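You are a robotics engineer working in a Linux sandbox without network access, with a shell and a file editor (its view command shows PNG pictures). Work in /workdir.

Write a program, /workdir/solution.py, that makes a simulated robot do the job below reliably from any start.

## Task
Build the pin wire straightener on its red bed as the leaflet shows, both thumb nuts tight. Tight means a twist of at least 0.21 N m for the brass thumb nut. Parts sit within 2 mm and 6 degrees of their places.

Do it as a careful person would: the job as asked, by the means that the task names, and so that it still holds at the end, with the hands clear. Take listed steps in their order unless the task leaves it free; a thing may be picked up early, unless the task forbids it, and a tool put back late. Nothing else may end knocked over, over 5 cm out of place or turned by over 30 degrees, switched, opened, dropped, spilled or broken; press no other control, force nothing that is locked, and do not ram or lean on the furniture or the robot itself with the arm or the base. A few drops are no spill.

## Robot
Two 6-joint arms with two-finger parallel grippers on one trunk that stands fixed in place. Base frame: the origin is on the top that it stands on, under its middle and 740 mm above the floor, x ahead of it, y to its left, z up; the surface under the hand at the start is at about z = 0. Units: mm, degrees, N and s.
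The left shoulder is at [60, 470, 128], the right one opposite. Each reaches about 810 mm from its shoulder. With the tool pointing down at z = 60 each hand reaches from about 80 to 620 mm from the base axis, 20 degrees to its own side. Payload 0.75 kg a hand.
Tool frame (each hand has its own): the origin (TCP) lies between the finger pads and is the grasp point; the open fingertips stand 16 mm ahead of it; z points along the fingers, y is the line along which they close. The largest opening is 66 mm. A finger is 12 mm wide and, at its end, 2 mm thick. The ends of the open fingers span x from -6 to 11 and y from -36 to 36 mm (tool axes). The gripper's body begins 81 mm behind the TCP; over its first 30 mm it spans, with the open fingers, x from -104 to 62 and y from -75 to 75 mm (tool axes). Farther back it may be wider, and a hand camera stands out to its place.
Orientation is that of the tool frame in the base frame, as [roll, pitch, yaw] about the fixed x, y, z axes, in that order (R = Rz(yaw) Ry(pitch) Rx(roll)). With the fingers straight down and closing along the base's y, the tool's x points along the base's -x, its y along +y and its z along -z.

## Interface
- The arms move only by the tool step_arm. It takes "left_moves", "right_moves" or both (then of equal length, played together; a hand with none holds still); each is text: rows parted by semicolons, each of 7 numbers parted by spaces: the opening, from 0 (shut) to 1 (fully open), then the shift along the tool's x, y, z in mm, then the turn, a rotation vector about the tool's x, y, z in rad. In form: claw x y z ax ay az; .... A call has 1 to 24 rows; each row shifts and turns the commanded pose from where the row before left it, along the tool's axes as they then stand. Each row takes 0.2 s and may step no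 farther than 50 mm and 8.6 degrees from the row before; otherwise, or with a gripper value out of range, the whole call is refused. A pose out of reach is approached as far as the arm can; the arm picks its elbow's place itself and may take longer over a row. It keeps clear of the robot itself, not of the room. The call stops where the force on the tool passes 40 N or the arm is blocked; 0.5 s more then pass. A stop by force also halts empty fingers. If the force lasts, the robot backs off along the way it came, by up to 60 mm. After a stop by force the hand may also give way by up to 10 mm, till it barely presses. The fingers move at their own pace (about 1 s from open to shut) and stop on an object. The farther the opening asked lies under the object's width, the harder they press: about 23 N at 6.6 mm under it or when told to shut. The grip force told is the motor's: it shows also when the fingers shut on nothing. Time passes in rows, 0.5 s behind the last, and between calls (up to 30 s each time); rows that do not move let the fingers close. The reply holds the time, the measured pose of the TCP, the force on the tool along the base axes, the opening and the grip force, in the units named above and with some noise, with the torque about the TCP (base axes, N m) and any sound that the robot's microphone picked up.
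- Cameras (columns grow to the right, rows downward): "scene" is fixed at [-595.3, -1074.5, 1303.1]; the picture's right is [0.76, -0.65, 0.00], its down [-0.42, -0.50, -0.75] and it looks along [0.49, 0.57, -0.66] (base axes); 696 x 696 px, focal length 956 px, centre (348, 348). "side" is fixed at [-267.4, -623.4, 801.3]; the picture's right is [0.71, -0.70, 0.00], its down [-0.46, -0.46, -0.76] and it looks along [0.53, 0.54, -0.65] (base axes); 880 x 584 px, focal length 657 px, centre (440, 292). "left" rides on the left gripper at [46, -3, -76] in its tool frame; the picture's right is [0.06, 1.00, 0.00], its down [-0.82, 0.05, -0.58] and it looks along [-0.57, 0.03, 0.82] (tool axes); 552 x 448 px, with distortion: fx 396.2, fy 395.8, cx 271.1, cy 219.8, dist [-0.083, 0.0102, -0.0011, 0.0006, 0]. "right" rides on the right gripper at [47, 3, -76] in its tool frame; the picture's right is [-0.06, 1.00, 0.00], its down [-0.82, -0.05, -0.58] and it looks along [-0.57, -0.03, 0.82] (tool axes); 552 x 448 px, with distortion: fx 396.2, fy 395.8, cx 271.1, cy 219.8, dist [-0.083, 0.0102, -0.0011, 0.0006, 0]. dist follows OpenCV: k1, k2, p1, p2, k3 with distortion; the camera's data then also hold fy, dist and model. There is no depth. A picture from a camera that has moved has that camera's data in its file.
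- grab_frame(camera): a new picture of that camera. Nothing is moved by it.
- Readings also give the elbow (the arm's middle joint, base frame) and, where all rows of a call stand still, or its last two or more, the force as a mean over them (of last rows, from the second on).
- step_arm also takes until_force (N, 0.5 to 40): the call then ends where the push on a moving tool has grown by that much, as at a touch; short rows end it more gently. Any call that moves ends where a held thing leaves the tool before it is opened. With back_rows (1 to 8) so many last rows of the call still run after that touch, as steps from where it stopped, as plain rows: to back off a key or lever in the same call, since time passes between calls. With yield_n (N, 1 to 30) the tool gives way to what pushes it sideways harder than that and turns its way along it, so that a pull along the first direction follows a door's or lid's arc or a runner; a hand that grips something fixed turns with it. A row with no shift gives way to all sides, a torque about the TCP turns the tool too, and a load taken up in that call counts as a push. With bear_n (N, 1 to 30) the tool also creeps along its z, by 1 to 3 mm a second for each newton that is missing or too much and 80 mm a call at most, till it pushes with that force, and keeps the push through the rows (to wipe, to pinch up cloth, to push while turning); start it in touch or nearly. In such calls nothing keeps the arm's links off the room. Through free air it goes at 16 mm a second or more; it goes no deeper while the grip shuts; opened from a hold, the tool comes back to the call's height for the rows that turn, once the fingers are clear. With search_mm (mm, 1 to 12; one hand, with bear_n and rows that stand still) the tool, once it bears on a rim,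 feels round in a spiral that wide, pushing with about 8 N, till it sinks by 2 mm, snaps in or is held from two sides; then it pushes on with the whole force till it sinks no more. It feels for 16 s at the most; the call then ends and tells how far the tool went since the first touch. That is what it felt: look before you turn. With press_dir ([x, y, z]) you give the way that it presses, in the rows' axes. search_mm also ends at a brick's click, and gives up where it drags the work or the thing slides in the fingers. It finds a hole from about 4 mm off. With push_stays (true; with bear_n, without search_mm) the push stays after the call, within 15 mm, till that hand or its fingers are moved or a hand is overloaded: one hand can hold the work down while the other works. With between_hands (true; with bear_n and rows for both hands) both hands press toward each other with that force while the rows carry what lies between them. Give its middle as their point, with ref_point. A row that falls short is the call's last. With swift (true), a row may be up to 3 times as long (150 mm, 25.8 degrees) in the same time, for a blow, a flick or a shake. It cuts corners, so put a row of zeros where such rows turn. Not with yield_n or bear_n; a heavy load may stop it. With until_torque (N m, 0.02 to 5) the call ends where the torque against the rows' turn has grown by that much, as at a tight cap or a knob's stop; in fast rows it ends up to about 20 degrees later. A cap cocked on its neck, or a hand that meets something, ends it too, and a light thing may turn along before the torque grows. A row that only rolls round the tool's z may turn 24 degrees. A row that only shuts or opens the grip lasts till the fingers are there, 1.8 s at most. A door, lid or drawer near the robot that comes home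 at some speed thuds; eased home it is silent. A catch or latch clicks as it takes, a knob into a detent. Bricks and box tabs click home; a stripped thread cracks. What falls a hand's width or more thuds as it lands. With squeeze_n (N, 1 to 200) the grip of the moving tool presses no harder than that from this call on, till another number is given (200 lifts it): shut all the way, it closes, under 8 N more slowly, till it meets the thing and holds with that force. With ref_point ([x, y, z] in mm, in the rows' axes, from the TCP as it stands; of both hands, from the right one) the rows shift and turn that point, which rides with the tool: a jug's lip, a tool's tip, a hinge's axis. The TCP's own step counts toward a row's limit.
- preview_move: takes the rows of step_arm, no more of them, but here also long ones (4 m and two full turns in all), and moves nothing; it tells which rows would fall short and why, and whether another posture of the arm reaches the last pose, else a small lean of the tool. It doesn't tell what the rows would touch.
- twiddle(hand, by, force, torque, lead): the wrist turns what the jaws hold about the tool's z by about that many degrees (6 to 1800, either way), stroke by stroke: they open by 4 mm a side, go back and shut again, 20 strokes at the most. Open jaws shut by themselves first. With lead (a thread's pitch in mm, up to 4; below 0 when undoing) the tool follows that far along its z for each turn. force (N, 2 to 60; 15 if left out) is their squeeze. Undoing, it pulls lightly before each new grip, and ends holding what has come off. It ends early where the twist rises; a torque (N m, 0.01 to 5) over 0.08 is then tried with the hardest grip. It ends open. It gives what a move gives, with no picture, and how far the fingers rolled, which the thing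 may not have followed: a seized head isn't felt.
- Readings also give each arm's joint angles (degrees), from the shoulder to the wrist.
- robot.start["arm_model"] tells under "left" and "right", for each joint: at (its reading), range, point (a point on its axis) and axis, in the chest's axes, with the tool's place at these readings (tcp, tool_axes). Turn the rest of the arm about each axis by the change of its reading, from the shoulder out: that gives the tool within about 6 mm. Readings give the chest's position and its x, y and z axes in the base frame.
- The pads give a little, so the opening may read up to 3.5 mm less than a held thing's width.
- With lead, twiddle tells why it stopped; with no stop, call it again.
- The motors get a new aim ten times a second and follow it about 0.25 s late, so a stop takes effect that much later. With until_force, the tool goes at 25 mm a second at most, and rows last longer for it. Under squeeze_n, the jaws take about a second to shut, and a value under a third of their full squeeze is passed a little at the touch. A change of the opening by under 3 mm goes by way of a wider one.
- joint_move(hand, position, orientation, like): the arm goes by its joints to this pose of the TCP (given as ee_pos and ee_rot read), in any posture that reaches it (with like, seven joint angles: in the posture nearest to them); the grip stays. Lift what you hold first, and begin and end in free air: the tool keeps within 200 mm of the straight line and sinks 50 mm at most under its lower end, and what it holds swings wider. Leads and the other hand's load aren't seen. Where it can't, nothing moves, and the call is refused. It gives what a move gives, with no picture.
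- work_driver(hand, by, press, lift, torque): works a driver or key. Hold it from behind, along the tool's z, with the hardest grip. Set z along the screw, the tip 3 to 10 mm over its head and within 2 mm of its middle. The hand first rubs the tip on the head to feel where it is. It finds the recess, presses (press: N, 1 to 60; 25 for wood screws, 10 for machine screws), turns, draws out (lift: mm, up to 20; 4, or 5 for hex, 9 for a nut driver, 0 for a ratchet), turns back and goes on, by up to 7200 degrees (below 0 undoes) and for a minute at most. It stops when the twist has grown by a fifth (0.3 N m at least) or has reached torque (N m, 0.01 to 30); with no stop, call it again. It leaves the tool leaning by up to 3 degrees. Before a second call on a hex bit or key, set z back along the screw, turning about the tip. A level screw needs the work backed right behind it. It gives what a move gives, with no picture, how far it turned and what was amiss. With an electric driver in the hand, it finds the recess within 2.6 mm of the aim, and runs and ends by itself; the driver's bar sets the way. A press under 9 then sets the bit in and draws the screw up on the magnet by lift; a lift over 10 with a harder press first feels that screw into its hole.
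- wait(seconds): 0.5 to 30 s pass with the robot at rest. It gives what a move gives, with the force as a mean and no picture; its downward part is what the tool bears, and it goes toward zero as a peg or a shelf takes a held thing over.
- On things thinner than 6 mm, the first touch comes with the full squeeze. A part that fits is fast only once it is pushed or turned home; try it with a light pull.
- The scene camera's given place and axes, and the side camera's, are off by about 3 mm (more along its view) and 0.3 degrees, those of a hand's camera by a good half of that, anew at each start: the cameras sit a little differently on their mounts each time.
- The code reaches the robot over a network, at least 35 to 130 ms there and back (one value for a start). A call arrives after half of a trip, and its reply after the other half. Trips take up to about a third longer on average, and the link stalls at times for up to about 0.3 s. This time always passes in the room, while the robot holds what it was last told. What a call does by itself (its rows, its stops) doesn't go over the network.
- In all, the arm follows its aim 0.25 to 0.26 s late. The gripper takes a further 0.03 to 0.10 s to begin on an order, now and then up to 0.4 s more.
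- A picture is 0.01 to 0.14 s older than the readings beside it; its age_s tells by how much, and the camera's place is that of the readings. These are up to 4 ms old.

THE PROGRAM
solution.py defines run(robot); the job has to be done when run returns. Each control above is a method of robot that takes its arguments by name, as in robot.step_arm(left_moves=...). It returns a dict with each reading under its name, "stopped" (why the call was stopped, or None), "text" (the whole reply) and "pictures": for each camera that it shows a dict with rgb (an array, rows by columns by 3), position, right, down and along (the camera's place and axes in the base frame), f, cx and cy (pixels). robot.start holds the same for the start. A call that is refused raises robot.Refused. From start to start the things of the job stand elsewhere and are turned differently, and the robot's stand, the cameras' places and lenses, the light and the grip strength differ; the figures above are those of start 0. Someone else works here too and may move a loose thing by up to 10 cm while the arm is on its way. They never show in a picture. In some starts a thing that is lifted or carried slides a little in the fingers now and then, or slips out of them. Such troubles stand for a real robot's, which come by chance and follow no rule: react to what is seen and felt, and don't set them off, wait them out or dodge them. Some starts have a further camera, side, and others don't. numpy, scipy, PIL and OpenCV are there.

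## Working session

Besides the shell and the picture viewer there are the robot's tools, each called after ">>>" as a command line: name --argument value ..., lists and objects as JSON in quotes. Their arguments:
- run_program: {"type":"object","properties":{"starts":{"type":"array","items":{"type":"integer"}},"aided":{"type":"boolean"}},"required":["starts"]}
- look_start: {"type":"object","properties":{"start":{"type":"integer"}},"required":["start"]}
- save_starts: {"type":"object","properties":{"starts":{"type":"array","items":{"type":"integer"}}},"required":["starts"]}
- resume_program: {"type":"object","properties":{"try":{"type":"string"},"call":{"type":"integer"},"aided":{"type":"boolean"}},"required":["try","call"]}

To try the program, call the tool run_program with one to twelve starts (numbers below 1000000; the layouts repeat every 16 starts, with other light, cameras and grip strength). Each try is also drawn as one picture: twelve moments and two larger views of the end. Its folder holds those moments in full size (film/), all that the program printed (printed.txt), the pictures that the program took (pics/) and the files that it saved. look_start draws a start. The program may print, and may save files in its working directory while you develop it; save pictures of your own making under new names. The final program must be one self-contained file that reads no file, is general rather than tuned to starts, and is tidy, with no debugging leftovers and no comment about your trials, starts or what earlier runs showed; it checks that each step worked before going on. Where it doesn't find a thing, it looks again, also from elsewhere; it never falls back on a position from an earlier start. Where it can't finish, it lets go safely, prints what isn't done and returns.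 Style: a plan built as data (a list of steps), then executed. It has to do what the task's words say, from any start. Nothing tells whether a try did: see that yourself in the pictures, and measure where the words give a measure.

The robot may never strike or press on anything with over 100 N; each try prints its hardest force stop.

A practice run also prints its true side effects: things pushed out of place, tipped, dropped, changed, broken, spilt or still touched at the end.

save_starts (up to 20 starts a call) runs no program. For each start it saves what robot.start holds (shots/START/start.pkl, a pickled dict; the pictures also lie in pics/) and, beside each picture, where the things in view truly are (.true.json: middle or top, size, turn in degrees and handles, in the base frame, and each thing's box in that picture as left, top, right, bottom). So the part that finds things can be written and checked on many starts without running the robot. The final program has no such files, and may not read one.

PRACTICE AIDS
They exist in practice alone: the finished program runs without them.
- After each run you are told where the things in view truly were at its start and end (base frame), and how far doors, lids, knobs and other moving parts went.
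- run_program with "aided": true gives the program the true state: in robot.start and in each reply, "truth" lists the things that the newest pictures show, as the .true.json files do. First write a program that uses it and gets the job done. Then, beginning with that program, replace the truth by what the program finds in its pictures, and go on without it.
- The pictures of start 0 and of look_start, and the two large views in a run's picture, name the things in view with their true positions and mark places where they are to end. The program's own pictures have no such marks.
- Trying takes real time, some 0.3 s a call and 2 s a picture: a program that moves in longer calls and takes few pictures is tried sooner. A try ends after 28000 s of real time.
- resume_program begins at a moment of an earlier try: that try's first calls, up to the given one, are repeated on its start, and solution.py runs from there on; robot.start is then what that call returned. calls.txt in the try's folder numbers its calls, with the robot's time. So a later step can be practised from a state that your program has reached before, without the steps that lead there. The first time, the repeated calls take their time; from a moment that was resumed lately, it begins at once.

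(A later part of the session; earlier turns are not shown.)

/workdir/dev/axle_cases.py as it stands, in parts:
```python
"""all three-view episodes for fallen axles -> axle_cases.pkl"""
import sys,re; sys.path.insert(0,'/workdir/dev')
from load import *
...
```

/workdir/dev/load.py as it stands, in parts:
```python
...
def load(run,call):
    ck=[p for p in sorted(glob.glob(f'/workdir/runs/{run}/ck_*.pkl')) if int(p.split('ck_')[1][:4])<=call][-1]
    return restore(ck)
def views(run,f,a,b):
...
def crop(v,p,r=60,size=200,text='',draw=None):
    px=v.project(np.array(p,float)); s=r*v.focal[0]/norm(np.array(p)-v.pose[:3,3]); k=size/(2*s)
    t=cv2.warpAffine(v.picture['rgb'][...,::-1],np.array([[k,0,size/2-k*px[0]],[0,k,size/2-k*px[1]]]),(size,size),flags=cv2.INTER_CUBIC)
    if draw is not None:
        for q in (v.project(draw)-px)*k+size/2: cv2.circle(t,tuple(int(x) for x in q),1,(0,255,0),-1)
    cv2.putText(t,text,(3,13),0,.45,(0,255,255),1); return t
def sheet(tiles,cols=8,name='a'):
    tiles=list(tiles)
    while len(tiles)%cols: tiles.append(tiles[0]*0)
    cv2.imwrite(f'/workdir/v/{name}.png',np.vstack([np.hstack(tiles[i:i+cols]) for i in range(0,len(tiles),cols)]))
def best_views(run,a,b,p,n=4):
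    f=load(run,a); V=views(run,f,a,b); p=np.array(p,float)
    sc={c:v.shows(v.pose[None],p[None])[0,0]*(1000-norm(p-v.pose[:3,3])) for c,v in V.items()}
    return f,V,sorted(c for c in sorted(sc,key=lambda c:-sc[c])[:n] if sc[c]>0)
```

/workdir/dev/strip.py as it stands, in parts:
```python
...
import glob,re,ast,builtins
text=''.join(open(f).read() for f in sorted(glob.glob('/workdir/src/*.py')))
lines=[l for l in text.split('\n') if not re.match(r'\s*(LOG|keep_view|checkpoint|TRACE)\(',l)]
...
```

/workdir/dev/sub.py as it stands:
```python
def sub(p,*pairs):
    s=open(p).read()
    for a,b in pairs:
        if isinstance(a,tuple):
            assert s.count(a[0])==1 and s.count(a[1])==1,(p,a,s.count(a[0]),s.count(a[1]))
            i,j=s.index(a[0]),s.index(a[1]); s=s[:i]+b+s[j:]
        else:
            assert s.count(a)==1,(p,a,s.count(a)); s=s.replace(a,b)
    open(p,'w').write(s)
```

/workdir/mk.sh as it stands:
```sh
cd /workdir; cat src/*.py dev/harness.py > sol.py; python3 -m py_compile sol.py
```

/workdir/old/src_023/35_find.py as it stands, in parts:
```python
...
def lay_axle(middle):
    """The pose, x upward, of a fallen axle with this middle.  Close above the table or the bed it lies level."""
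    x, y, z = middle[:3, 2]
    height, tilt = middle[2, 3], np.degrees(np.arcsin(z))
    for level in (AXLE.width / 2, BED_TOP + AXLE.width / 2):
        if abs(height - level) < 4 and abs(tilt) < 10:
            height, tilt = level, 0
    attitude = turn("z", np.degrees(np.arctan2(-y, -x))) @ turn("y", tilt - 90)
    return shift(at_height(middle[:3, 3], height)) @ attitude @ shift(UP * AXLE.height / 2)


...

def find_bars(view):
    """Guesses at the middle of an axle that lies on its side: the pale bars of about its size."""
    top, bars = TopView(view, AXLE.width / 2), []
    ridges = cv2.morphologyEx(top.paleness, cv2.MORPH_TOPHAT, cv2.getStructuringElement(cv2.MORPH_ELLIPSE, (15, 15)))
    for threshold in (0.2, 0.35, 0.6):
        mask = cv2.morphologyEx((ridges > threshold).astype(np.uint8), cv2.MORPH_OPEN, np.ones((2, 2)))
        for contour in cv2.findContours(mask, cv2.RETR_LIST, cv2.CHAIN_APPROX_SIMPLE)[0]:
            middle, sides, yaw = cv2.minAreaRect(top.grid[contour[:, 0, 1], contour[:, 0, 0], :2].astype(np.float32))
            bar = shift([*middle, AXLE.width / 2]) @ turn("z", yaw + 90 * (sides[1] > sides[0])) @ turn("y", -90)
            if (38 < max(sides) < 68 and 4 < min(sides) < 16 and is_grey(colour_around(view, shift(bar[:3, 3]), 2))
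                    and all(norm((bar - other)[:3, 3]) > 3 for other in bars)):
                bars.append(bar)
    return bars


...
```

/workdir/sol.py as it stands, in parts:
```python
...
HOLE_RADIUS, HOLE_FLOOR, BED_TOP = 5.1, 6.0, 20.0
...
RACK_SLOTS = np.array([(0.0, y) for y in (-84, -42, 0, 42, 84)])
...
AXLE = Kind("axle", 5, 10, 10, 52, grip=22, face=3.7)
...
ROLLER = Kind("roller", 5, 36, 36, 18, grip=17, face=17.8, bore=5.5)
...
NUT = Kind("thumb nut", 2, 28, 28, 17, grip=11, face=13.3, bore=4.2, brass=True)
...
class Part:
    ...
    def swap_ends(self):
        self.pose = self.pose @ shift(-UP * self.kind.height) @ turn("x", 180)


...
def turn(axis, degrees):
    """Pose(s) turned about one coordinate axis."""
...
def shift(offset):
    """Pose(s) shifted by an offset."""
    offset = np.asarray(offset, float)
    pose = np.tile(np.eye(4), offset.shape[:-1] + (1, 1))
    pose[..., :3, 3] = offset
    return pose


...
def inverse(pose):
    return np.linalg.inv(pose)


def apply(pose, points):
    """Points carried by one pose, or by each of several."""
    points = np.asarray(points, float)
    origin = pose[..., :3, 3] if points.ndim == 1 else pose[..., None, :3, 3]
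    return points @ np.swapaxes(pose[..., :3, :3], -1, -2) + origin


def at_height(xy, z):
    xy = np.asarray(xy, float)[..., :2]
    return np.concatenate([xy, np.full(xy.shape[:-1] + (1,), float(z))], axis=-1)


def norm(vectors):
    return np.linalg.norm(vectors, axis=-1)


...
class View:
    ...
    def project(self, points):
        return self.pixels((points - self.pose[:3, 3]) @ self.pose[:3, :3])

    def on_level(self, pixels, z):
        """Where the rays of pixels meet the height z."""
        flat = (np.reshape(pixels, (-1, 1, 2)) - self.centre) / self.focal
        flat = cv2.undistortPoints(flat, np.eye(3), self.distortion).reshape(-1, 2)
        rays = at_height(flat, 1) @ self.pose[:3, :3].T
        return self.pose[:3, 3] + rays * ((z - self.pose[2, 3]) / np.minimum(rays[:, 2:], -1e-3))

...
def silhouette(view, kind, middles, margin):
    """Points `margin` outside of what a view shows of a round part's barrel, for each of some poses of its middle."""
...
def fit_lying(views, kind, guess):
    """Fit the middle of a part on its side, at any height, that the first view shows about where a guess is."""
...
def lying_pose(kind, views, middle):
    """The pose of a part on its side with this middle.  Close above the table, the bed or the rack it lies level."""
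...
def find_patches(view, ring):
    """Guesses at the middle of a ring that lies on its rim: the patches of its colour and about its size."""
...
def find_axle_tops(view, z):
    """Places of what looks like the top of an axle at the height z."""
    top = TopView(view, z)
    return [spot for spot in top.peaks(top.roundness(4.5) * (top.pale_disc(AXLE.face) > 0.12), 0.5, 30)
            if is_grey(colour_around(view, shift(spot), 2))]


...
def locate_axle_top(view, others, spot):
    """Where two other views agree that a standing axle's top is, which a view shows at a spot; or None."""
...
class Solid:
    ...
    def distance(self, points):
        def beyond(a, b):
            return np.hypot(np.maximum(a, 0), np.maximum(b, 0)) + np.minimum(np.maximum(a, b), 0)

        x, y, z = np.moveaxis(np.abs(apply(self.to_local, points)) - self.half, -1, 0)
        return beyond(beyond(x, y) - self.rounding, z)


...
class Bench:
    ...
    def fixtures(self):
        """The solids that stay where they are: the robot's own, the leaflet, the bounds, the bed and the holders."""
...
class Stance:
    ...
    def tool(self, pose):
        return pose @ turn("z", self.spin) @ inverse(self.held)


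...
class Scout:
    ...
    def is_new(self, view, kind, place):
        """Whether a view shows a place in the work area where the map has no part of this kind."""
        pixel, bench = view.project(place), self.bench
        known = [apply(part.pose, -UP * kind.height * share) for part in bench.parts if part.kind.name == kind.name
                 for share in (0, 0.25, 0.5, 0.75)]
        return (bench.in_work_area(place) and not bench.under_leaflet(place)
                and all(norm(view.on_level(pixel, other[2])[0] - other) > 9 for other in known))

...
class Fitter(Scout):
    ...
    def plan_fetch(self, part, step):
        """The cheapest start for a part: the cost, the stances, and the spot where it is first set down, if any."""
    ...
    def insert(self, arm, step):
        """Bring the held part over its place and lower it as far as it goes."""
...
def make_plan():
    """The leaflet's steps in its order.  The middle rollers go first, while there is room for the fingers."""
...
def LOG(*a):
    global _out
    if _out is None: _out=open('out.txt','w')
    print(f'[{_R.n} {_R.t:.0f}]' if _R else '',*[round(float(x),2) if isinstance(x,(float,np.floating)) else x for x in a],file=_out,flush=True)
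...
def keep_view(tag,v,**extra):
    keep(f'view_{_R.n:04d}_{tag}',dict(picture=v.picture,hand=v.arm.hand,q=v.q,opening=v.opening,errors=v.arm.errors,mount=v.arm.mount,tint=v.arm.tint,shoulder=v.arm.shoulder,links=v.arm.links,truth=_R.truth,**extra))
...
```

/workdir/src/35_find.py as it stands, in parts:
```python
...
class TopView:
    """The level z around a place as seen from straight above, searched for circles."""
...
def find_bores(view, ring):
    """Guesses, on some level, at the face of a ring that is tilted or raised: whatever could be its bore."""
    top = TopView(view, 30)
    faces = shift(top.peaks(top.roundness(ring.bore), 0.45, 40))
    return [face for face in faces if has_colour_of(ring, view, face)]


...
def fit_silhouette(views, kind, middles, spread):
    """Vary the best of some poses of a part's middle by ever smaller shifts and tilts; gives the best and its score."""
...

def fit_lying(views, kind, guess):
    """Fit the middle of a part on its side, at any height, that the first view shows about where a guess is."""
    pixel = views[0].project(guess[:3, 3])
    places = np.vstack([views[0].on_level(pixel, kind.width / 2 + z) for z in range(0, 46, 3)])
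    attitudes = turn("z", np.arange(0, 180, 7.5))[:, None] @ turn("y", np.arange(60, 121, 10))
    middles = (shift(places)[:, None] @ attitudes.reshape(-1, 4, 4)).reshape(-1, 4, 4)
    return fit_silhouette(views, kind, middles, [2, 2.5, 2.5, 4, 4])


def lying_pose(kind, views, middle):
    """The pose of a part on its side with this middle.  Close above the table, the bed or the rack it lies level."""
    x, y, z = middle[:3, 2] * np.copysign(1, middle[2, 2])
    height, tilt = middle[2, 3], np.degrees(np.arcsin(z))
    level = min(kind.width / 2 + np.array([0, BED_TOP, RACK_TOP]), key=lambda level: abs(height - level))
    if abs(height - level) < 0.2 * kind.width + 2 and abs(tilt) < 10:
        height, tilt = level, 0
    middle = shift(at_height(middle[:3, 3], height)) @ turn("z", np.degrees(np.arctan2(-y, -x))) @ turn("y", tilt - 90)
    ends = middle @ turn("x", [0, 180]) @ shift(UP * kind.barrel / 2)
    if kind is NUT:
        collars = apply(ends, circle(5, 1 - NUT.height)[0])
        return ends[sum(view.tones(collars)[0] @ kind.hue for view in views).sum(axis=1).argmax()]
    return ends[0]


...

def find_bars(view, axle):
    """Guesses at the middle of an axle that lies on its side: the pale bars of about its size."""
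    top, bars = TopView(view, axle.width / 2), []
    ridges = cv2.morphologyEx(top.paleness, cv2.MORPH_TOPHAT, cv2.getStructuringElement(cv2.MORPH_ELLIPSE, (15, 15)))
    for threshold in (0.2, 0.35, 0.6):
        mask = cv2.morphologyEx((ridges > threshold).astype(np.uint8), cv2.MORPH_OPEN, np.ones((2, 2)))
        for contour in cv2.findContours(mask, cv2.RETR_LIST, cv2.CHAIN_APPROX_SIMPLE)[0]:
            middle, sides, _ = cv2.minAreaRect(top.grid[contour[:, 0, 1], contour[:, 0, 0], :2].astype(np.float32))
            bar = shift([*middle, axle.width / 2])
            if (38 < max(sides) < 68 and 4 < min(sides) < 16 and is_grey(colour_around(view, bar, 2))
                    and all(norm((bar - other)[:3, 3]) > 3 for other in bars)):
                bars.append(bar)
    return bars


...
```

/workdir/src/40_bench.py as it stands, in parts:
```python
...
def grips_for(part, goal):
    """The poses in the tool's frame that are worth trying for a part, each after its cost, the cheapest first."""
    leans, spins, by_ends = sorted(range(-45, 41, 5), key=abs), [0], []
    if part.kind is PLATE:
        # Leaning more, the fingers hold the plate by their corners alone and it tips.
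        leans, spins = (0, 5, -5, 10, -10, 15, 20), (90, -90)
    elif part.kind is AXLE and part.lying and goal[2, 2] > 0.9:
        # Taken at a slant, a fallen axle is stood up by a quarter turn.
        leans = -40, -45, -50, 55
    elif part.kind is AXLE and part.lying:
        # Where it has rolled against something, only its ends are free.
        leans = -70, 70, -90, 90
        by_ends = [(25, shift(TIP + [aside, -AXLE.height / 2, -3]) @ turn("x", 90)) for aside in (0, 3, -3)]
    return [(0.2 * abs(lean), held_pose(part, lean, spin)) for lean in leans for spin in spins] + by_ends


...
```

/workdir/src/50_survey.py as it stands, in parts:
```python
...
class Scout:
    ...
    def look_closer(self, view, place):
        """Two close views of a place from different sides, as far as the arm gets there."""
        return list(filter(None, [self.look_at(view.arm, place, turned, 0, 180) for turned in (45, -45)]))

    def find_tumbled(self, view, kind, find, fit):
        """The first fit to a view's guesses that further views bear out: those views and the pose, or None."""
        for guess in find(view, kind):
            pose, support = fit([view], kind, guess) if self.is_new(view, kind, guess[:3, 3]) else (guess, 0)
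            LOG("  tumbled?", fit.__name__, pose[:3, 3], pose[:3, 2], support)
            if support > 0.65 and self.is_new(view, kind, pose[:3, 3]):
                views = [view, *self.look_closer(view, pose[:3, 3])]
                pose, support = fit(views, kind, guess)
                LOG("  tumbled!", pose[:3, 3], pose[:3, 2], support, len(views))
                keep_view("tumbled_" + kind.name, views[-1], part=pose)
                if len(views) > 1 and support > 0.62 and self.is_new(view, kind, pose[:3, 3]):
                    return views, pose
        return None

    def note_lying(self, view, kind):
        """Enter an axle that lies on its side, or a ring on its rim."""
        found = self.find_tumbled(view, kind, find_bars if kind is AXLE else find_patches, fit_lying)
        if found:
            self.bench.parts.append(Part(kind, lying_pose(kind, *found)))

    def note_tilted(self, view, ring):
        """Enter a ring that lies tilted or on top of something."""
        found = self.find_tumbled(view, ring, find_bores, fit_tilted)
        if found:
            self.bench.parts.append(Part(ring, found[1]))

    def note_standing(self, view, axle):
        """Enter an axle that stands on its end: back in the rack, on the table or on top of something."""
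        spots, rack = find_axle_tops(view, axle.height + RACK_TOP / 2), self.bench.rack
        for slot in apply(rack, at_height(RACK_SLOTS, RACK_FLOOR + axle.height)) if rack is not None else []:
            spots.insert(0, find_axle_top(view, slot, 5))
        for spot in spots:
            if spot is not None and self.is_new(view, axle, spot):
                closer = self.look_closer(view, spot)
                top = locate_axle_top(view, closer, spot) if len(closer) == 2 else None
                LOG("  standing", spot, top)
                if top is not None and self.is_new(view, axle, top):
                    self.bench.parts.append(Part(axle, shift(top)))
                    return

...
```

View /workdir/v/a.png

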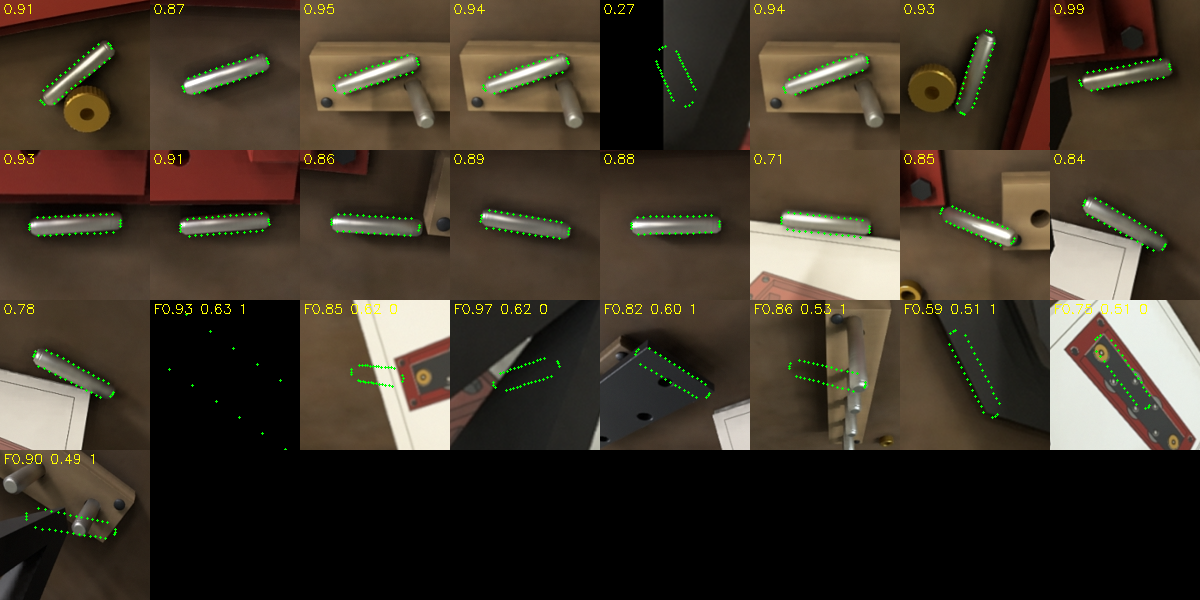

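```bash
cd /workdir; grep -h -A3 "tumbled!" runs/01[5-9]_*/out.txt runs/02[0-4]_*/out.txt | grep -B3 "STEP put the \(roller\|spacer\|thumb\)" | grep "tumbled!" | cut -c1-110 | head; cat > /tmp/x4.py <<'E'
import sys,time; sys.path.insert(0,'/workdir/dev')
from load import *
T=[]
for run,a,b,p,kind in [('024_start82',788,840,(294,-156,18),ROLLER),('024_start94',920,960,(129,-70,18),ROLLER),('024_start88',1080,1160,(206,105,14),NUT)]:
    f,V,cs=best_views(run,a,b,p,5); f=load(run,b); p=np.array(p,float); fa=[]
    for c,v in V.items():
        for g in find_patches(v,kind):
            if not f.is_new(v,kind,g[:3,3]): continue
            P,s=fit_lying([v],kind,g)
            if norm(g[:3,3]-p)<25:
                W=[v]+[V[k] for k in cs if k!=c][:2]; P3,s3=fit_lying(W,kind,g); L=lying_pose(kind,W,P3)
                print(run,c,'%.2f %.2f'%(s,s3),(P3[:3,3]-p).round(1),P3[:3,2].round(2),L[:3,2].round(2),L[2,3].round(1))
            elif s>.62 and f.is_new(v,kind,P[:3,3]): fa.append((s,c,P))
    print(len(V),'views; false',[(round(float(s),2),c) for s,c,P in fa]); T+=[crop(V[c],P[:3,3],45,150,f'F{c} {s:.2f}',silhouette(V[c],kind,P,0)) for s,c,P in fa[:8]]
    part=Part(kind,L); f.bench.parts.append(part); step=[s for s in make_plan() if s.kind is kind and s.verb=='put'][-1]; f.shunned=[]
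    for _ in range(2):
        t=time.time(); cost,st,spot=f.plan_fetch(part,step); print('  plan',round(cost,1),st and (st[0].arm.hand,st[0].held[:3,2].round(2),st[0].spin,spot[:3,3]),round(time.time()-t,1)); part.swap_ends()
f,V,cs=best_views('024_start93',214,258,(392,470,76),8); f=load('024_start93',214)
for c in cs:
    for s in find_axle_tops(V[c],65):
        if f.is_new(V[c],AXLE,s): print(c,s.round(),locate_axle_top(V[c],[V[k] for k in cs[::-1] if k!=c][:2],s))
print(apply(f.bench.rack,at_height(RACK_SLOTS,60)).round(1).tolist())
for run,c in [('024_start81',224),('024_start87',373),('024_start96',247),('018_start87',133),('024_start87',418)]:
    x=[x for x in pickle.load(open('axle_cases.pkl','rb')) if x['run']==run and x['c']==c][0]
    f=load(run,c); W=list(views(run,f,c-30,c).values())[-3:]; P,s=fit_lying(W,AXLE,x['pose']); part=Part(AXLE,lying_pose(AXLE,W,P)); f.shunned=[]
    f.bench.parts=[q for q in f.bench.parts if not(q.kind is AXLE and q.tumbled)]+[part]
    for _ in range(2):
        t=time.time(); cost,st,spot=f.plan_fetch(part,make_plan()[4]); print(run,c,'plan',round(cost,1),st and (st[0].arm.hand,st[0].held[:3,2].round(2),st[0].held[:3,3].round(),st[0].tool(part.pose)[:3,2].round(2),None if spot is None else spot[:3,3]),round(time.time()-t,1)); part.swap_ends()
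sheet(T,8)
E
time python3 /tmp/x4.py
```

```text
[1194 1787]   tumbled! [300.44 -43.19  46.17] [-0.03 -0.05  1.  ] 0.72 3
[1302 1952]   tumbled! [301.14 -42.16  45.89] [-0.04 -0.04  1.  ] 0.66 3
[707 909]   tumbled! [ 223.84 -286.     17.26] [-0.05 -0.02  1.  ] 0.84 3
[798 898]   tumbled! [ 231.8  -332.4    16.04] [-0.04 -0.12  0.99] 0.73 3
[995 1029]   tumbled! [ 437.27 -149.12   16.48] [-0.11 -0.07  0.99] 0.66 3
[644 835]   tumbled! [ 196.72 -100.26   16.87] [-0.03 -0.07  1.  ] 0.82 3
[1190 1442]   tumbled! [ 283.41 -134.34   70.74] [ 0.01 -0.01  1.  ] 0.88 3
[899 988]   tumbled! [418.2   24.44  18.13] [ 0.74 -0.1   0.67] 0.89 3
[381 510]   tumbled! [ 395.33 -179.93    7.87] [-0.02 -0.04  1.  ] 0.9 3
[393 484]   tumbled! [419.68 193.76   7.48] [-0.05 -0.11  0.99] 0.71 3
024_start82 792 0.76 0.74 [-0.8 -1.5  3.8] [-0.54  0.84 -0.07] [ 0.54 -0.84  0.  ] 18.0
024_start82 795 0.75 0.74 [-0.8 -1.2  3.1] [-0.55  0.83 -0.05] [ 0.55 -0.84  0.  ] 18.0
024_start82 798 0.83 0.74 [-0.6 -1.   2.6] [-0.55  0.84 -0.07] [ 0.55 -0.84  0.  ] 18.0
024_start82 807 0.63 0.72 [-0.2  0.4 -0.3] [-0.55  0.83 -0.05] [ 0.55 -0.83  0.  ] 18.0
024_start82 813 0.71 0.70 [-1.  -0.6  3.1] [-0.64  0.56  0.52] [-0.64  0.56  0.52] 25.8
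024_start82 829 0.54 0.71 [-1.3  0.4  1.6] [-0.63  0.62  0.46] [-0.63  0.62  0.46] 23.8
16 views; false [(0.69, 792), (0.65, 801), (0.66, 804), (0.62, 810), (0.66, 826), (0.66, 829), (0.67, 829), (0.71, 829), (0.64, 832)]
  plan 23.9 ('right', array([ 0.09,  0.  , -1.  ]), np.float64(0.0), array([220., -20.,  18.])) 15.4
  plan inf None 26.9
024_start94 928 0.76 0.81 [ 0.9 -0.7  2.7] [ 1.    0.02 -0.08] [-1.   -0.02  0.  ] 18.0
024_start94 932 0.90 0.81 [ 0.8 -0.5  2.2] [ 1.    0.01 -0.07] [-1.   -0.02  0.  ] 18.0
024_start94 935 0.98 0.81 [ 0.8 -0.4  2. ] [-1.   -0.02  0.08] [-1.   -0.02  0.  ] 18.0
11 views; false [(0.87, 924), (0.97, 924), (0.63, 924), (0.63, 924), (0.64, 928), (0.63, 928), (0.98, 938), (0.92, 938), (0.62, 938), (0.98, 941), (0.69, 941), (0.66, 941), (0.73, 950), (0.65, 950), (0.62, 950)]
  plan 134.6 ('right', array([ 0.64,  0.  , -0.77]), np.float64(337.5), array([ 220., -100.,   18.])) 17.3
  plan 34.7 ('right', array([ 0.57,  0.  , -0.82]), np.float64(0.0), array([ 220., -100.,   18.])) 25.0
024_start88 1085 0.89 0.93 [ 0.2 -0.2  1.7] [-0.44  0.88 -0.19] [ 0.44 -0.88  0.19] 16.7
024_start88 1088 0.89 0.94 [ 0.2 -0.4  1.4] [-0.4   0.89 -0.22] [ 0.4  -0.89  0.22] 16.5
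024_start88 1092 0.96 0.91 [-0.2 -0.2  1.4] [-0.32  0.94 -0.05] [ 0.32 -0.95  0.  ] 14.0
024_start88 1114 0.93 0.91 [-0.2 -0.3  0.4] [-0.34  0.92 -0.2 ] [ 0.34 -0.92  0.2 ] 15.3
024_start88 1129 0.96 0.96 [ 0.3 -0.4  1.8] [-0.37  0.9  -0.24] [ 0.37 -0.9   0.24] 17.0
024_start88 1132 0.99 0.91 [-0.1 -0.1  1.3] [-0.35  0.94 -0.02] [ 0.35 -0.94  0.  ] 14.0
024_start88 1135 0.94 0.92 [-0.1 -0.4  1.8] [-0.34  0.94 -0.05] [ 0.34 -0.94  0.  ] 14.0
024_start88 1138 0.93 0.92 [-0.1 -0.5  3. ] [-0.28  0.94 -0.18] [ 0.28 -0.94  0.18] 17.9
024_start88 1145 0.90 0.92 [ 0.3 -0.2  2.4] [-0.35  0.94 -0.05] [ 0.35 -0.94  0.  ] 14.0
024_start88 1149 0.98 0.94 [-0.1 -0.6  0.4] [-0.39  0.92  0.05] [ 0.39 -0.92 -0.  ] 14.0
024_start88 1152 0.93 0.93 [-0.1 -0.2  1.7] [-0.37  0.91 -0.2 ] [ 0.37 -0.91  0.2 ] 16.7
24 views; false []
  plan 47.0 ('right', array([ 0.64,  0.  , -0.77]), np.float64(22.5), array([140.,  80.,  17.])) 7.3
  plan inf None 3.8
218 [353. 382.  65.] None
218 [381. 468.  65.] [380.11 473.45  77.  ]
218 [324. 309.  65.] None
224 [323. 310.  65.] None
224 [371. 370.  65.] None
224 [378. 472.  65.] [380.22 473.52  77.  ]
230 [370. 385.  65.] None
230 [323. 308.  65.] None
230 [378. 467.  65.] [380.19 473.49  77.  ]
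230 [310. 384.  65.] None
249 [386. 471.  65.] [380.13 473.45  77.  ]
249 [278. 372.  65.] None
252 [385. 477.  65.] [380.22 473.54  77.  ]
255 [385. 469.  65.] [380.34 473.58  77.  ]
258 [388. 473.  65.] [380.32 473.61  77.  ]
[[372.1, 408.8, 60.0], [371.8, 450.8, 60.0], [371.4, 492.8, 60.0], [371.1, 534.8, 60.0], [370.8, 576.8, 60.0]]
024_start81 224 plan 80.8 ('left', array([ 0., -1.,  0.]), array([  3., -26.,  14.]), array([ 0.,  0., -1.]), array([400., 160.,   5.])) 9.2
024_start81 224 plan 80.0 ('left', array([ 0., -1.,  0.]), array([  6., -26.,  14.]), array([-0., -0., -1.]), array([400., 160.,   5.])) 10.2
024_start87 373 plan inf None 21.4
024_start87 373 plan inf None 20.9
024_start96 247 plan 90.5 ('left', array([ 0., -1.,  0.]), array([  6., -26.,  14.]), array([ 0.47, -0.16, -0.87]), array([400., 120.,   5.])) 8.3
024_start96 247 plan 87.5 ('left', array([ 0., -1.,  0.]), array([  0., -26.,  14.]), array([ 0.25, -0.08, -0.97]), array([400., 200.,   5.])) 8.3
018_start87 133 plan 80.1 ('left', array([ 0., -1.,  0.]), array([  6., -26.,  14.]), array([ 0.,  0., -1.]), array([380.,  20.,   5.])) 10.7
018_start87 133 plan 44.4 ('left', array([-0.82,  0.  , -0.57]), array([-10.,   0.,   7.]), array([-0.22,  0.53, -0.82]), None) 0.3
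024_start87 418 plan 95.1 ('right', array([ 1.,  0., -0.]), array([20.,  0., 16.]), array([ 0.04,  0.63, -0.78]), array([380.,  20.,   5.])) 9.9
024_start87 418 plan 82.3 ('right', array([ 1.,  0., -0.]), array([20.,  0., 16.]), array([-0.09,  0.63, -0.77]), array([200.,  60.,   5.])) 9.1
real	4m8.063s
user	4m5.557s
sys	0m2.079s
```

View /workdir/v/a.png

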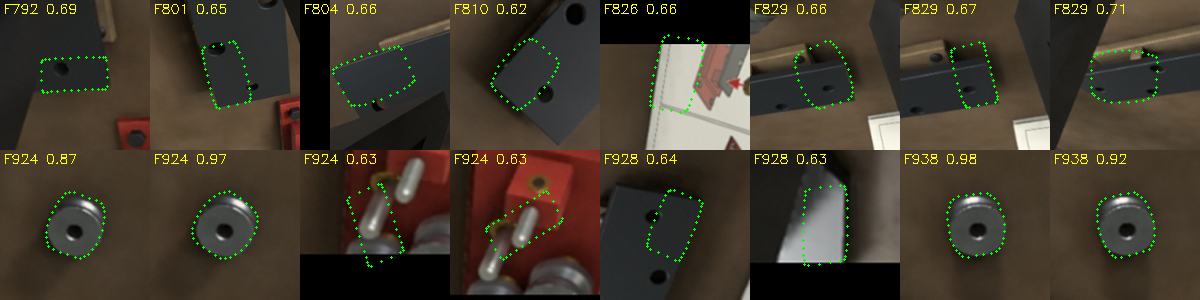

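```bash
cd /workdir; cat > /tmp/e4.py <<'E'
import sys; sys.path.insert(0,'/workdir/dev')
from sub import sub
S='/workdir/src/'
sub(S+'35_find.py',
(('def fit_lying(views, kind, guess):','def lying_pose('),'''def fit_lying(views, kind, guess):
    """Fit the middle of a part on its side that the first view shows about where a guess is.

    An axle may lean on something; a ring stays on its rim only where that is level.
    """
    pixel, leans = views[0].project(guess[:3, 3]), kind is AXLE
    floors, tilts = (range(0, 46, 3), np.arange(-30, 31, 10)) if leans else ((0, BED_TOP), np.zeros(1))
    places = np.vstack([views[0].on_level(pixel, kind.width / 2 + floor) for floor in floors])
    attitudes = turn("z", np.arange(0, 180, 7.5))[:, None] @ turn("y", tilts - 90)
    middles = (shift(places)[:, None] @ attitudes.reshape(-1, 4, 4)).reshape(-1, 4, 4)
    return fit_silhouette(views, kind, middles, [2, 2, 2, 4, 4] if leans else [0, 4, 4, 8, 0])


'''),
('abs(height - level) < 0.2 * kind.width + 2 and','abs(height - level) < 4 and'))
sub(S+'50_survey.py',
('''    def find_tumbled(self, view, kind, find, fit):
        """The first fit to a view's guesses that further views bear out: those views and the pose, or None."""
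        for guess in find(view, kind):
            pose, support = fit([view], kind, guess) if self.is_new(view, kind, guess[:3, 3]) else (guess, 0)
            LOG("  tumbled?", fit.__name__, pose[:3, 3], pose[:3, 2], support)
            if support > 0.65 and self.is_new(view, kind, pose[:3, 3]):
''','''    def find_tumbled(self, view, kind, guesses, fit, needed):
        """The first fit to a view's guesses that further views bear out: those views and the pose, or None."""
        solids = self.bench.solids()

        def is_free(pose):
            return self.is_new(view, kind, pose[:3, 3]) and min(solid.distance(pose[:3, 3]) for solid in solids) > -7

        for guess in (guess for guess in guesses if self.is_new(view, kind, guess[:3, 3])):
            pose, support = fit([view], kind, guess)
            LOG("  tumbled?", fit.__name__, pose[:3, 3], pose[:3, 2], support)
            if support > 0.65 and is_free(pose):
'''),
('support > 0.62 and self.is_new(view, kind, pose[:3, 3]):','support > needed and is_free(pose):'),
('''        found = self.find_tumbled(view, kind, find_bars if kind is AXLE else find_patches, fit_lying)
''','''        guesses = find_bars(view) if kind is AXLE else find_patches(view, kind)
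        found = self.find_tumbled(view, kind, guesses, fit_lying, 0.66)
'''),
('self.find_tumbled(view, ring, find_bores, fit_tilted)','self.find_tumbled(view, ring, find_bores(view, ring), fit_tilted, 0.6)'))
sub(S+'35_find.py',('def find_bars(view, axle):','def find_bars(view):'),('TopView(view, axle.width / 2)','TopView(view, AXLE.width / 2)'),('shift([*middle, axle.width / 2])','shift([*middle, AXLE.width / 2])'))
E
python3 /tmp/e4.py; ./mk.sh; cat > /tmp/x5.py <<'E'
import sys,time; sys.path.insert(0,'/workdir/dev')
from load import *
T=[]
for run,c in [('024_start87',373),('024_start96',247),('024_start96',303)]:
    x=[x for x in pickle.load(open('axle_cases.pkl','rb')) if x['run']==run and x['c']==c][0]
    f=load(run,c); W=list(views(run,f,c-30,c).values())[-3:]; P,s=fit_lying(W,AXLE,x['pose']); L=f.bench.leaflet
    print(run,apply(inverse(L),P[:3,3]),(inverse(L)@P)[:3,2],min(s.distance(P[:3,3]) for s in f.bench.fixtures()))
    e=apply(L,np.vstack([np.linspace([0,-210,0],[0,210,0],80),np.linspace([0,210,0],[130,210,273],60),np.linspace([0,-210,0],[130,-210,273],60)]))
    T+=[crop(v,P[:3,3],80,400,run,e) for v in W]
sheet(T,3)
E
python3 /tmp/x5.py; python3 - <<'E'
import json
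for t in json.load(open('/workdir/shots/0/pics/000_scene.true.json')) if 0 else []: print(t)
E
ls shots/0 shots/0/pics 2>/dev/null | head -20
```

```text
024_start87 [-8.12 50.55  6.76] [ 0.02 -1.    0.01] 2.237129319887856
024_start96 [-15.08 203.04   3.9 ] [-0.26 -0.97 -0.01] 7.874124026903582
024_start96 [-14.89 202.56   3.89] [-0.27 -0.96  0.02] 7.685037153601523
shots/0:
pics
start.pkl

shots/0/pics:
000_left.json
000_left.png
000_left.true.json
000_right.json
000_right.png
000_right.true.json
000_scene.json
000_scene.png
000_scene.true.json
000_side.json
000_side.png
000_side.true.json
```

View /workdir/v/a.png

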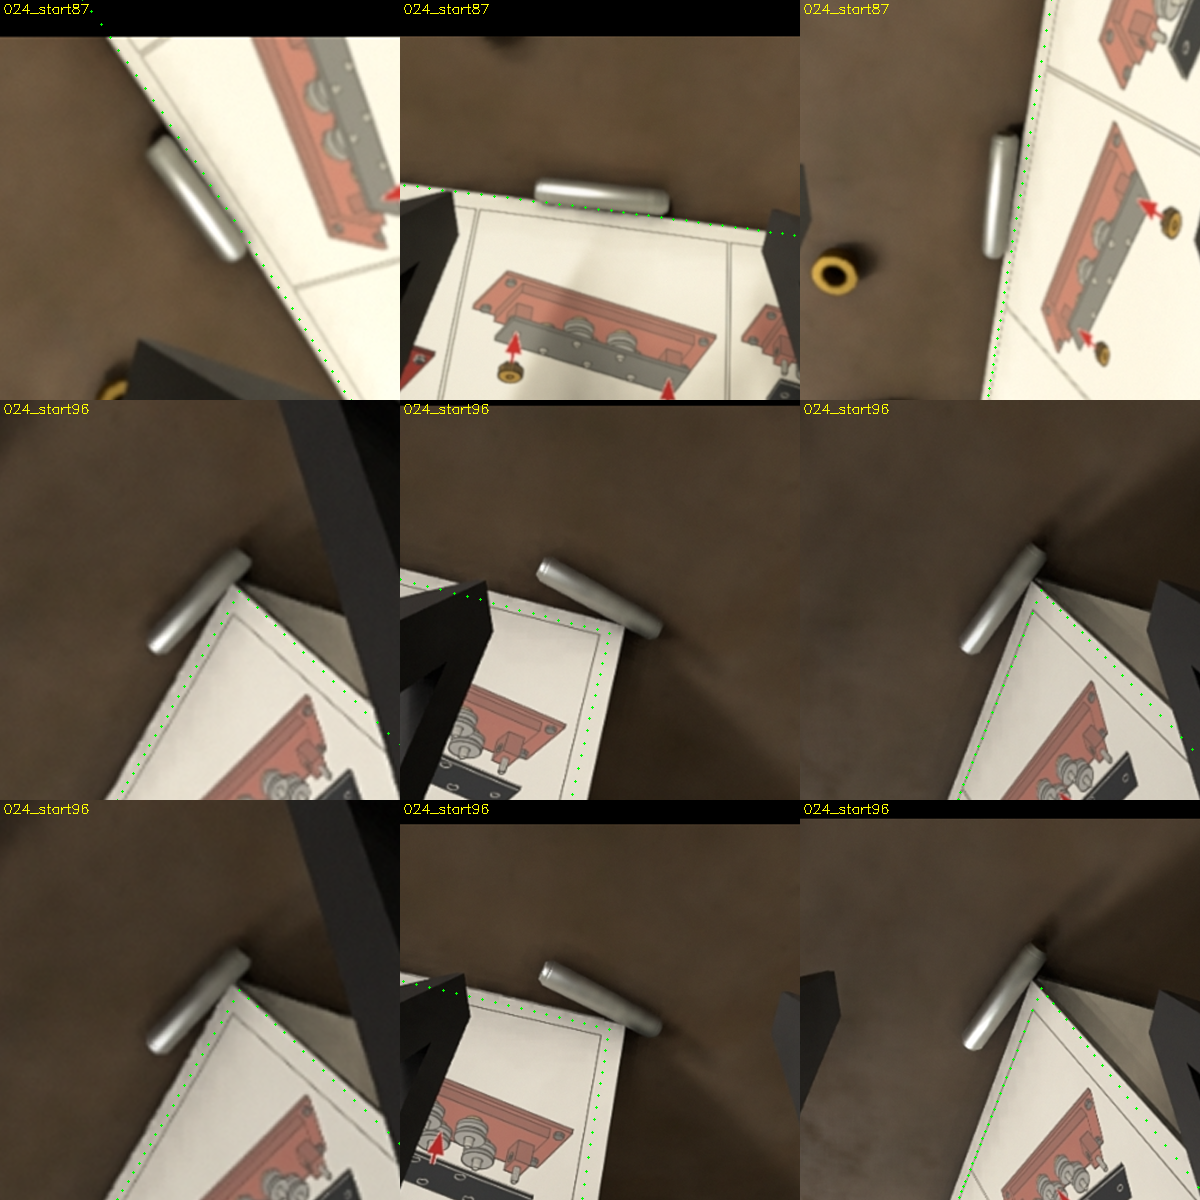

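```bash
cd /workdir; cat > /tmp/e5.py <<'E'
import sys; sys.path.insert(0,'/workdir/dev')
from sub import sub
S='/workdir/src/'
sub(S+'35_find.py',
(('def fit_lying(views, kind, guess):','def lying_pose('),'''def fit_lying(views, kind, guess):
    """Fit the middle of a part on its side that the first view shows about where a guess is.

    An axle may lie or lean on something; a ring is looked for on its rim on the table.
    """
    pixel, leans = views[0].project(guess[:3, 3]), kind is AXLE
    floors, tilts = (range(0, 46, 3), np.arange(-30, 31, 10)) if leans else ([0], np.zeros(1))
    places = np.vstack([views[0].on_level(pixel, kind.width / 2 + floor) for floor in floors])
    attitudes = turn("z", np.arange(0, 180, 7.5))[:, None] @ turn("y", tilts - 90)
    middles = (shift(places)[:, None] @ attitudes.reshape(-1, 4, 4)).reshape(-1, 4, 4)
    return fit_silhouette(views, kind, middles, [2, 2, 2, 4, 4] if leans else [0, 4, 4, 8, 0])


'''))
sub(S+'40_bench.py',('for aside in (0, 3, -3)]','for aside in (0, 5, -5)]'))
sub(S+'50_survey.py',
(('    def find_tumbled(','    def note_standing('),'''    def borne_out(self, view, kind, guesses, fit, needed):
        """The first fit to a view's guesses that further views bear out: those views and the pose, or None."""
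        for guess in (guess for guess in guesses if self.is_new(view, kind, guess[:3, 3])):
            pose, support = fit([view], kind, guess)
            LOG("  tumbled?", fit.__name__, pose[:3, 3], pose[:3, 2], support)
            if support > 0.65 and self.is_new(view, kind, pose[:3, 3]):
                views = [view, *self.look_closer(view, pose[:3, 3])]
                pose, support = fit(views, kind, guess)
                LOG("  tumbled!", pose[:3, 3], pose[:3, 2], support, len(views))
                keep_view("tumbled_" + kind.name, views[-1], part=pose)
                if len(views) > 1 and support > needed and self.is_new(view, kind, pose[:3, 3]):
                    return views, pose
        return None

    def note_lying(self, view, kind):
        """Enter an axle that lies on its side, or a ring on its rim."""
        def fit_in_free_room(views, kind, guess):
            middle, support = fit_lying(views, kind, guess)
            room = min(solid.distance(middle[:3, 3]) for solid in self.bench.solids())
            return middle, support * (room > min(kind.width, kind.barrel) / 2 - 6)

        guesses = find_bars(view) if kind is AXLE else find_patches(view, kind)
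        found = self.borne_out(view, kind, guesses, fit_in_free_room, 0.66)
        if found:
            self.bench.parts.append(Part(kind, lying_pose(kind, *found)))

    def note_tilted(self, view, ring):
        """Enter a ring that lies tilted or on top of something."""
        found = self.borne_out(view, ring, find_bores(view, ring), fit_tilted, 0.6)
        if found:
            self.bench.parts.append(Part(ring, found[1]))

'''))
E
python3 /tmp/e5.py; ./mk.sh; python3 dev/strip.py; sed -i "s/if s>.62 and/if s>.65 and min(x.distance(P[:3,3]) for x in f.bench.solids())>3 and/; s/elif s>.62 and/elif s>.65 and min(x.distance(P[:3,3]) for x in f.bench.solids())>3 and/" /tmp/x4.py; python3 /tmp/x4.py 2>&1 | grep -v None$ | cut -c1-200; cat dev/t_nut.py
```

```text
2124 lines; over 120: 0 max 120
unused top ['put', 'tighten']
024_start82 792 0.74 0.72 [-0.2  0.5  0. ] [ 0.58 -0.82  0.  ] [ 0.58 -0.82  0.  ] 18.0
024_start82 795 0.72 0.72 [-0.2  0.4  0. ] [ 0.56 -0.83  0.  ] [ 0.56 -0.83  0.  ] 18.0
024_start82 798 0.75 0.72 [-0.3  0.6  0. ] [ 0.58 -0.82  0.  ] [ 0.58 -0.82  0.  ] 18.0
024_start82 807 0.72 0.72 [-0.3  0.5  0. ] [ 0.58 -0.82  0.  ] [ 0.58 -0.82  0.  ] 18.0
024_start82 813 0.70 0.71 [-0.2  0.4  0. ] [ 0.57 -0.82  0.  ] [ 0.57 -0.82  0.  ] 18.0
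024_start82 829 0.69 0.76 [-0.6  0.4  0. ] [ 0.58 -0.82  0.  ] [ 0.58 -0.82  0.  ] 18.0
16 views; false []
  plan 37.8 ('right', array([ 0.57,  0.  , -0.82]), np.float64(0.0), array([220., -20.,  18.])) 21.6
  plan 32.2 ('right', array([ 0.57,  0.  , -0.82]), np.float64(0.0), array([220.,  40.,  18.])) 21.9
024_start94 928 0.72 0.80 [ 0.6 -0.2  0. ] [-1.   -0.03  0.  ] [-1.   -0.03  0.  ] 18.0
024_start94 932 0.79 0.80 [ 0.5 -0.3  0. ] [-1.   -0.03  0.  ] [-1.   -0.03  0.  ] 18.0
024_start94 935 0.98 0.80 [ 0.7 -0.3  0. ] [-1.   -0.02  0.  ] [-1.   -0.02  0.  ] 18.0
11 views; false [(0.86, 924), (0.86, 924), (0.84, 938), (0.84, 938), (0.85, 941), (0.71, 950)]
  plan 139.0 ('right', array([ 0.64,  0.  , -0.77]), np.float64(337.5), array([ 220., -100.,   18.])) 29.3
  plan 34.8 ('right', array([ 0.57,  0.  , -0.82]), np.float64(0.0), array([ 220., -100.,   18.])) 32.1
024_start88 1085 0.94 0.91 [-0.3 -0.   0. ] [ 0.37 -0.93  0.  ] [ 0.37 -0.93  0.  ] 14.0
024_start88 1088 0.93 0.91 [-0.8 -0.7  0. ] [ 0.32 -0.95  0.  ] [ 0.32 -0.95  0.  ] 14.0
024_start88 1092 0.94 0.91 [-0.2  0.   0. ] [ 0.38 -0.93  0.  ] [ 0.38 -0.93  0.  ] 14.0
024_start88 1114 0.86 0.89 [-0.3 -0.8  0. ] [ 0.35 -0.94  0.  ] [ 0.35 -0.94  0.  ] 14.0
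024_start88 1129 0.94 0.93 [0.2 0.2 0. ] [ 0.43 -0.9   0.  ] [ 0.43 -0.9   0.  ] 14.0
024_start88 1132 0.92 0.90 [-0.5  0.   0. ] [ 0.37 -0.93  0.  ] [ 0.37 -0.93  0.  ] 14.0
024_start88 1135 0.93 0.91 [-0.3  0.   0. ] [ 0.37 -0.93  0.  ] [ 0.37 -0.93  0.  ] 14.0
024_start88 1138 0.88 0.90 [ 0.1 -0.6  0. ] [ 0.36 -0.93  0.  ] [ 0.36 -0.93  0.  ] 14.0
024_start88 1145 0.92 0.90 [-0.1  0.1  0. ] [ 0.38 -0.93  0.  ] [ 0.38 -0.93  0.  ] 14.0
024_start88 1149 0.99 0.94 [-0.1 -0.9  0. ] [ 0.36 -0.93  0.  ] [ 0.36 -0.93  0.  ] 14.0
024_start88 1152 0.91 0.91 [ 0.2 -0.6  0. ] [ 0.35 -0.94  0.  ] [ 0.35 -0.94  0.  ] 14.0
24 views; false []
  plan inf None 15.2
  plan inf None 5.7
218 [381. 468.  65.] [380.11 473.45  77.  ]
224 [378. 472.  65.] [380.22 473.52  77.  ]
230 [378. 467.  65.] [380.19 473.49  77.  ]
249 [386. 471.  65.] [380.13 473.45  77.  ]
252 [385. 477.  65.] [380.22 473.54  77.  ]
255 [385. 469.  65.] [380.34 473.58  77.  ]
258 [388. 473.  65.] [380.32 473.61  77.  ]
[[372.1, 408.8, 60.0], [371.8, 450.8, 60.0], [371.4, 492.8, 60.0], [371.1, 534.8, 60.0], [370.8, 576.8, 60.0]]
024_start81 224 plan 80.8 ('left', array([ 0., -1.,  0.]), array([  3., -26.,  14.]), array([ 0.,  0., -1.]), array([400., 160.,   5.])) 12.1
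024_start81 224 plan 79.9 ('left', array([ 0., -1.,  0.]), array([  8., -26.,  14.]), array([-0., -0., -1.]), array([400., 160.,   5.])) 11.4
024_start87 373 plan 157.3 ('left', array([ 0., -1.,  0.]), array([ -2., -26.,  14.]), array([ 0.38,  0.  , -0.92]), array([380.,  20.,   5.])) 8.7
024_start87 373 plan 140.8 ('left', array([ 0., -1.,  0.]), array([  8., -26.,  14.]), array([ 0.26,  0.  , -0.97]), array([380.,  20.,   5.])) 7.0
024_start96 247 plan 85.5 ('left', array([ 0., -1.,  0.]), array([ -2., -26.,  14.]), array([ 0.25, -0.08, -0.97]), array([400., 200.,   5.])) 8.1
024_start96 247 plan 85.9 ('left', array([ 0., -1.,  0.]), array([  8., -26.,  14.]), array([ 0.48, -0.15, -0.87]), array([400., 120.,   5.])) 8.8
018_start87 133 plan 80.1 ('left', array([ 0., -1.,  0.]), array([  8., -26.,  14.]), array([ 0.,  0., -1.]), array([380.,  20.,   5.])) 9.1
018_start87 133 plan 44.3 ('left', array([-0.82,  0.  , -0.57]), array([-10.,   0.,   7.]), array([-0.21,  0.53, -0.82]), None) 0.3
024_start87 418 plan 97.1 ('right', array([ 1.,  0., -0.]), array([20.,  0., 16.]), array([ 0.05,  0.62, -0.79]), array([380.,  20.,   5.])) 8.6
024_start87 418 plan 82.2 ('right', array([ 1.,  0., -0.]), array([20.,  0., 16.]), array([-0.08,  0.62, -0.78]), array([200.,  60.,   5.])) 6.3
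def upturn(self, part):
    """Set an upturned nut on its rim, take it anew from the side of its head, and set it on its collar."""
    stance, place, yaw = plan_turn(self.arms, self.bench, part, self.shunned)
    LOG("TURN", part.place, stance.arm.hand, stance.cost, place, yaw)
    arm, pad = stance.arm, TIP - UP * 5.5
    self.take(part, stance)
    head = apply(arm.held.pose, -UP * 5)
    self.lay(arm, tool_pose(place, yaw, SWING[-1], head) @ arm.held.pose)
    nut, place = Part(UPTURNED_NUT, arm.pose @ arm.held.pose), at_height(apply(arm.pose, head), place[2])
    nut.swap_ends()
    self.let_go(arm, 0)
    # The open fingers stay on both sides of the rim, so that it can't roll away.
    arm.follow(arm.joints_for(tool_pose(place + UP * 3, yaw, SWING[::-1], pad)), 10)
    self.centre(arm, lambda z: tool_pose(at_height(place, z), yaw, SWING[0], pad), pad, place[2], 1.5, 6, arm.push + TOUCH)
    arm.set_opening(0)
    arm.rest(2)
    arm.held = Part(UPTURNED_NUT, inverse(arm.pose) @ nut.pose)
    keep_view("rim", arm.look(), held=arm.held.pose)
    arm.lift(LIFT)
    self.check_held(arm)
    self.clear_hands()


def run(robot):
    global _R
    _R=robot=Proxy(robot); b=Fitter(robot)
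    try:
        b.find_bed(); b.survey(); checkpoint(b,'survey')
        for step in [s for s in make_plan() if s.kind is NUT and s.verb=='put']:
            part=b.bench.loose(NUT)[0]
            for p in b.bench.loose(SPACER): p.built=True
            try: upturn(b,part)
            except Trouble as e: LOG('DEVTROUBLE',e); b.clear_hands()
            ups=b.bench.loose(UPTURNED_NUT); b.bench.parts=[p for p in b.bench.parts if p not in ups]
            checkpoint(b,'up'); b.trail=[p.place for p in ups] or b.trail; b.shunned=[]
            try: b.put(step)
            except Trouble as e: LOG('TROUBLE',e); b.do(step)
        b.withdraw(); LOG('END')
    except Trouble as e: print('trouble',e)
    except Exception: print('crash'); LOG(traceback.format_exc())
    finally: keep('trace',_T)
```

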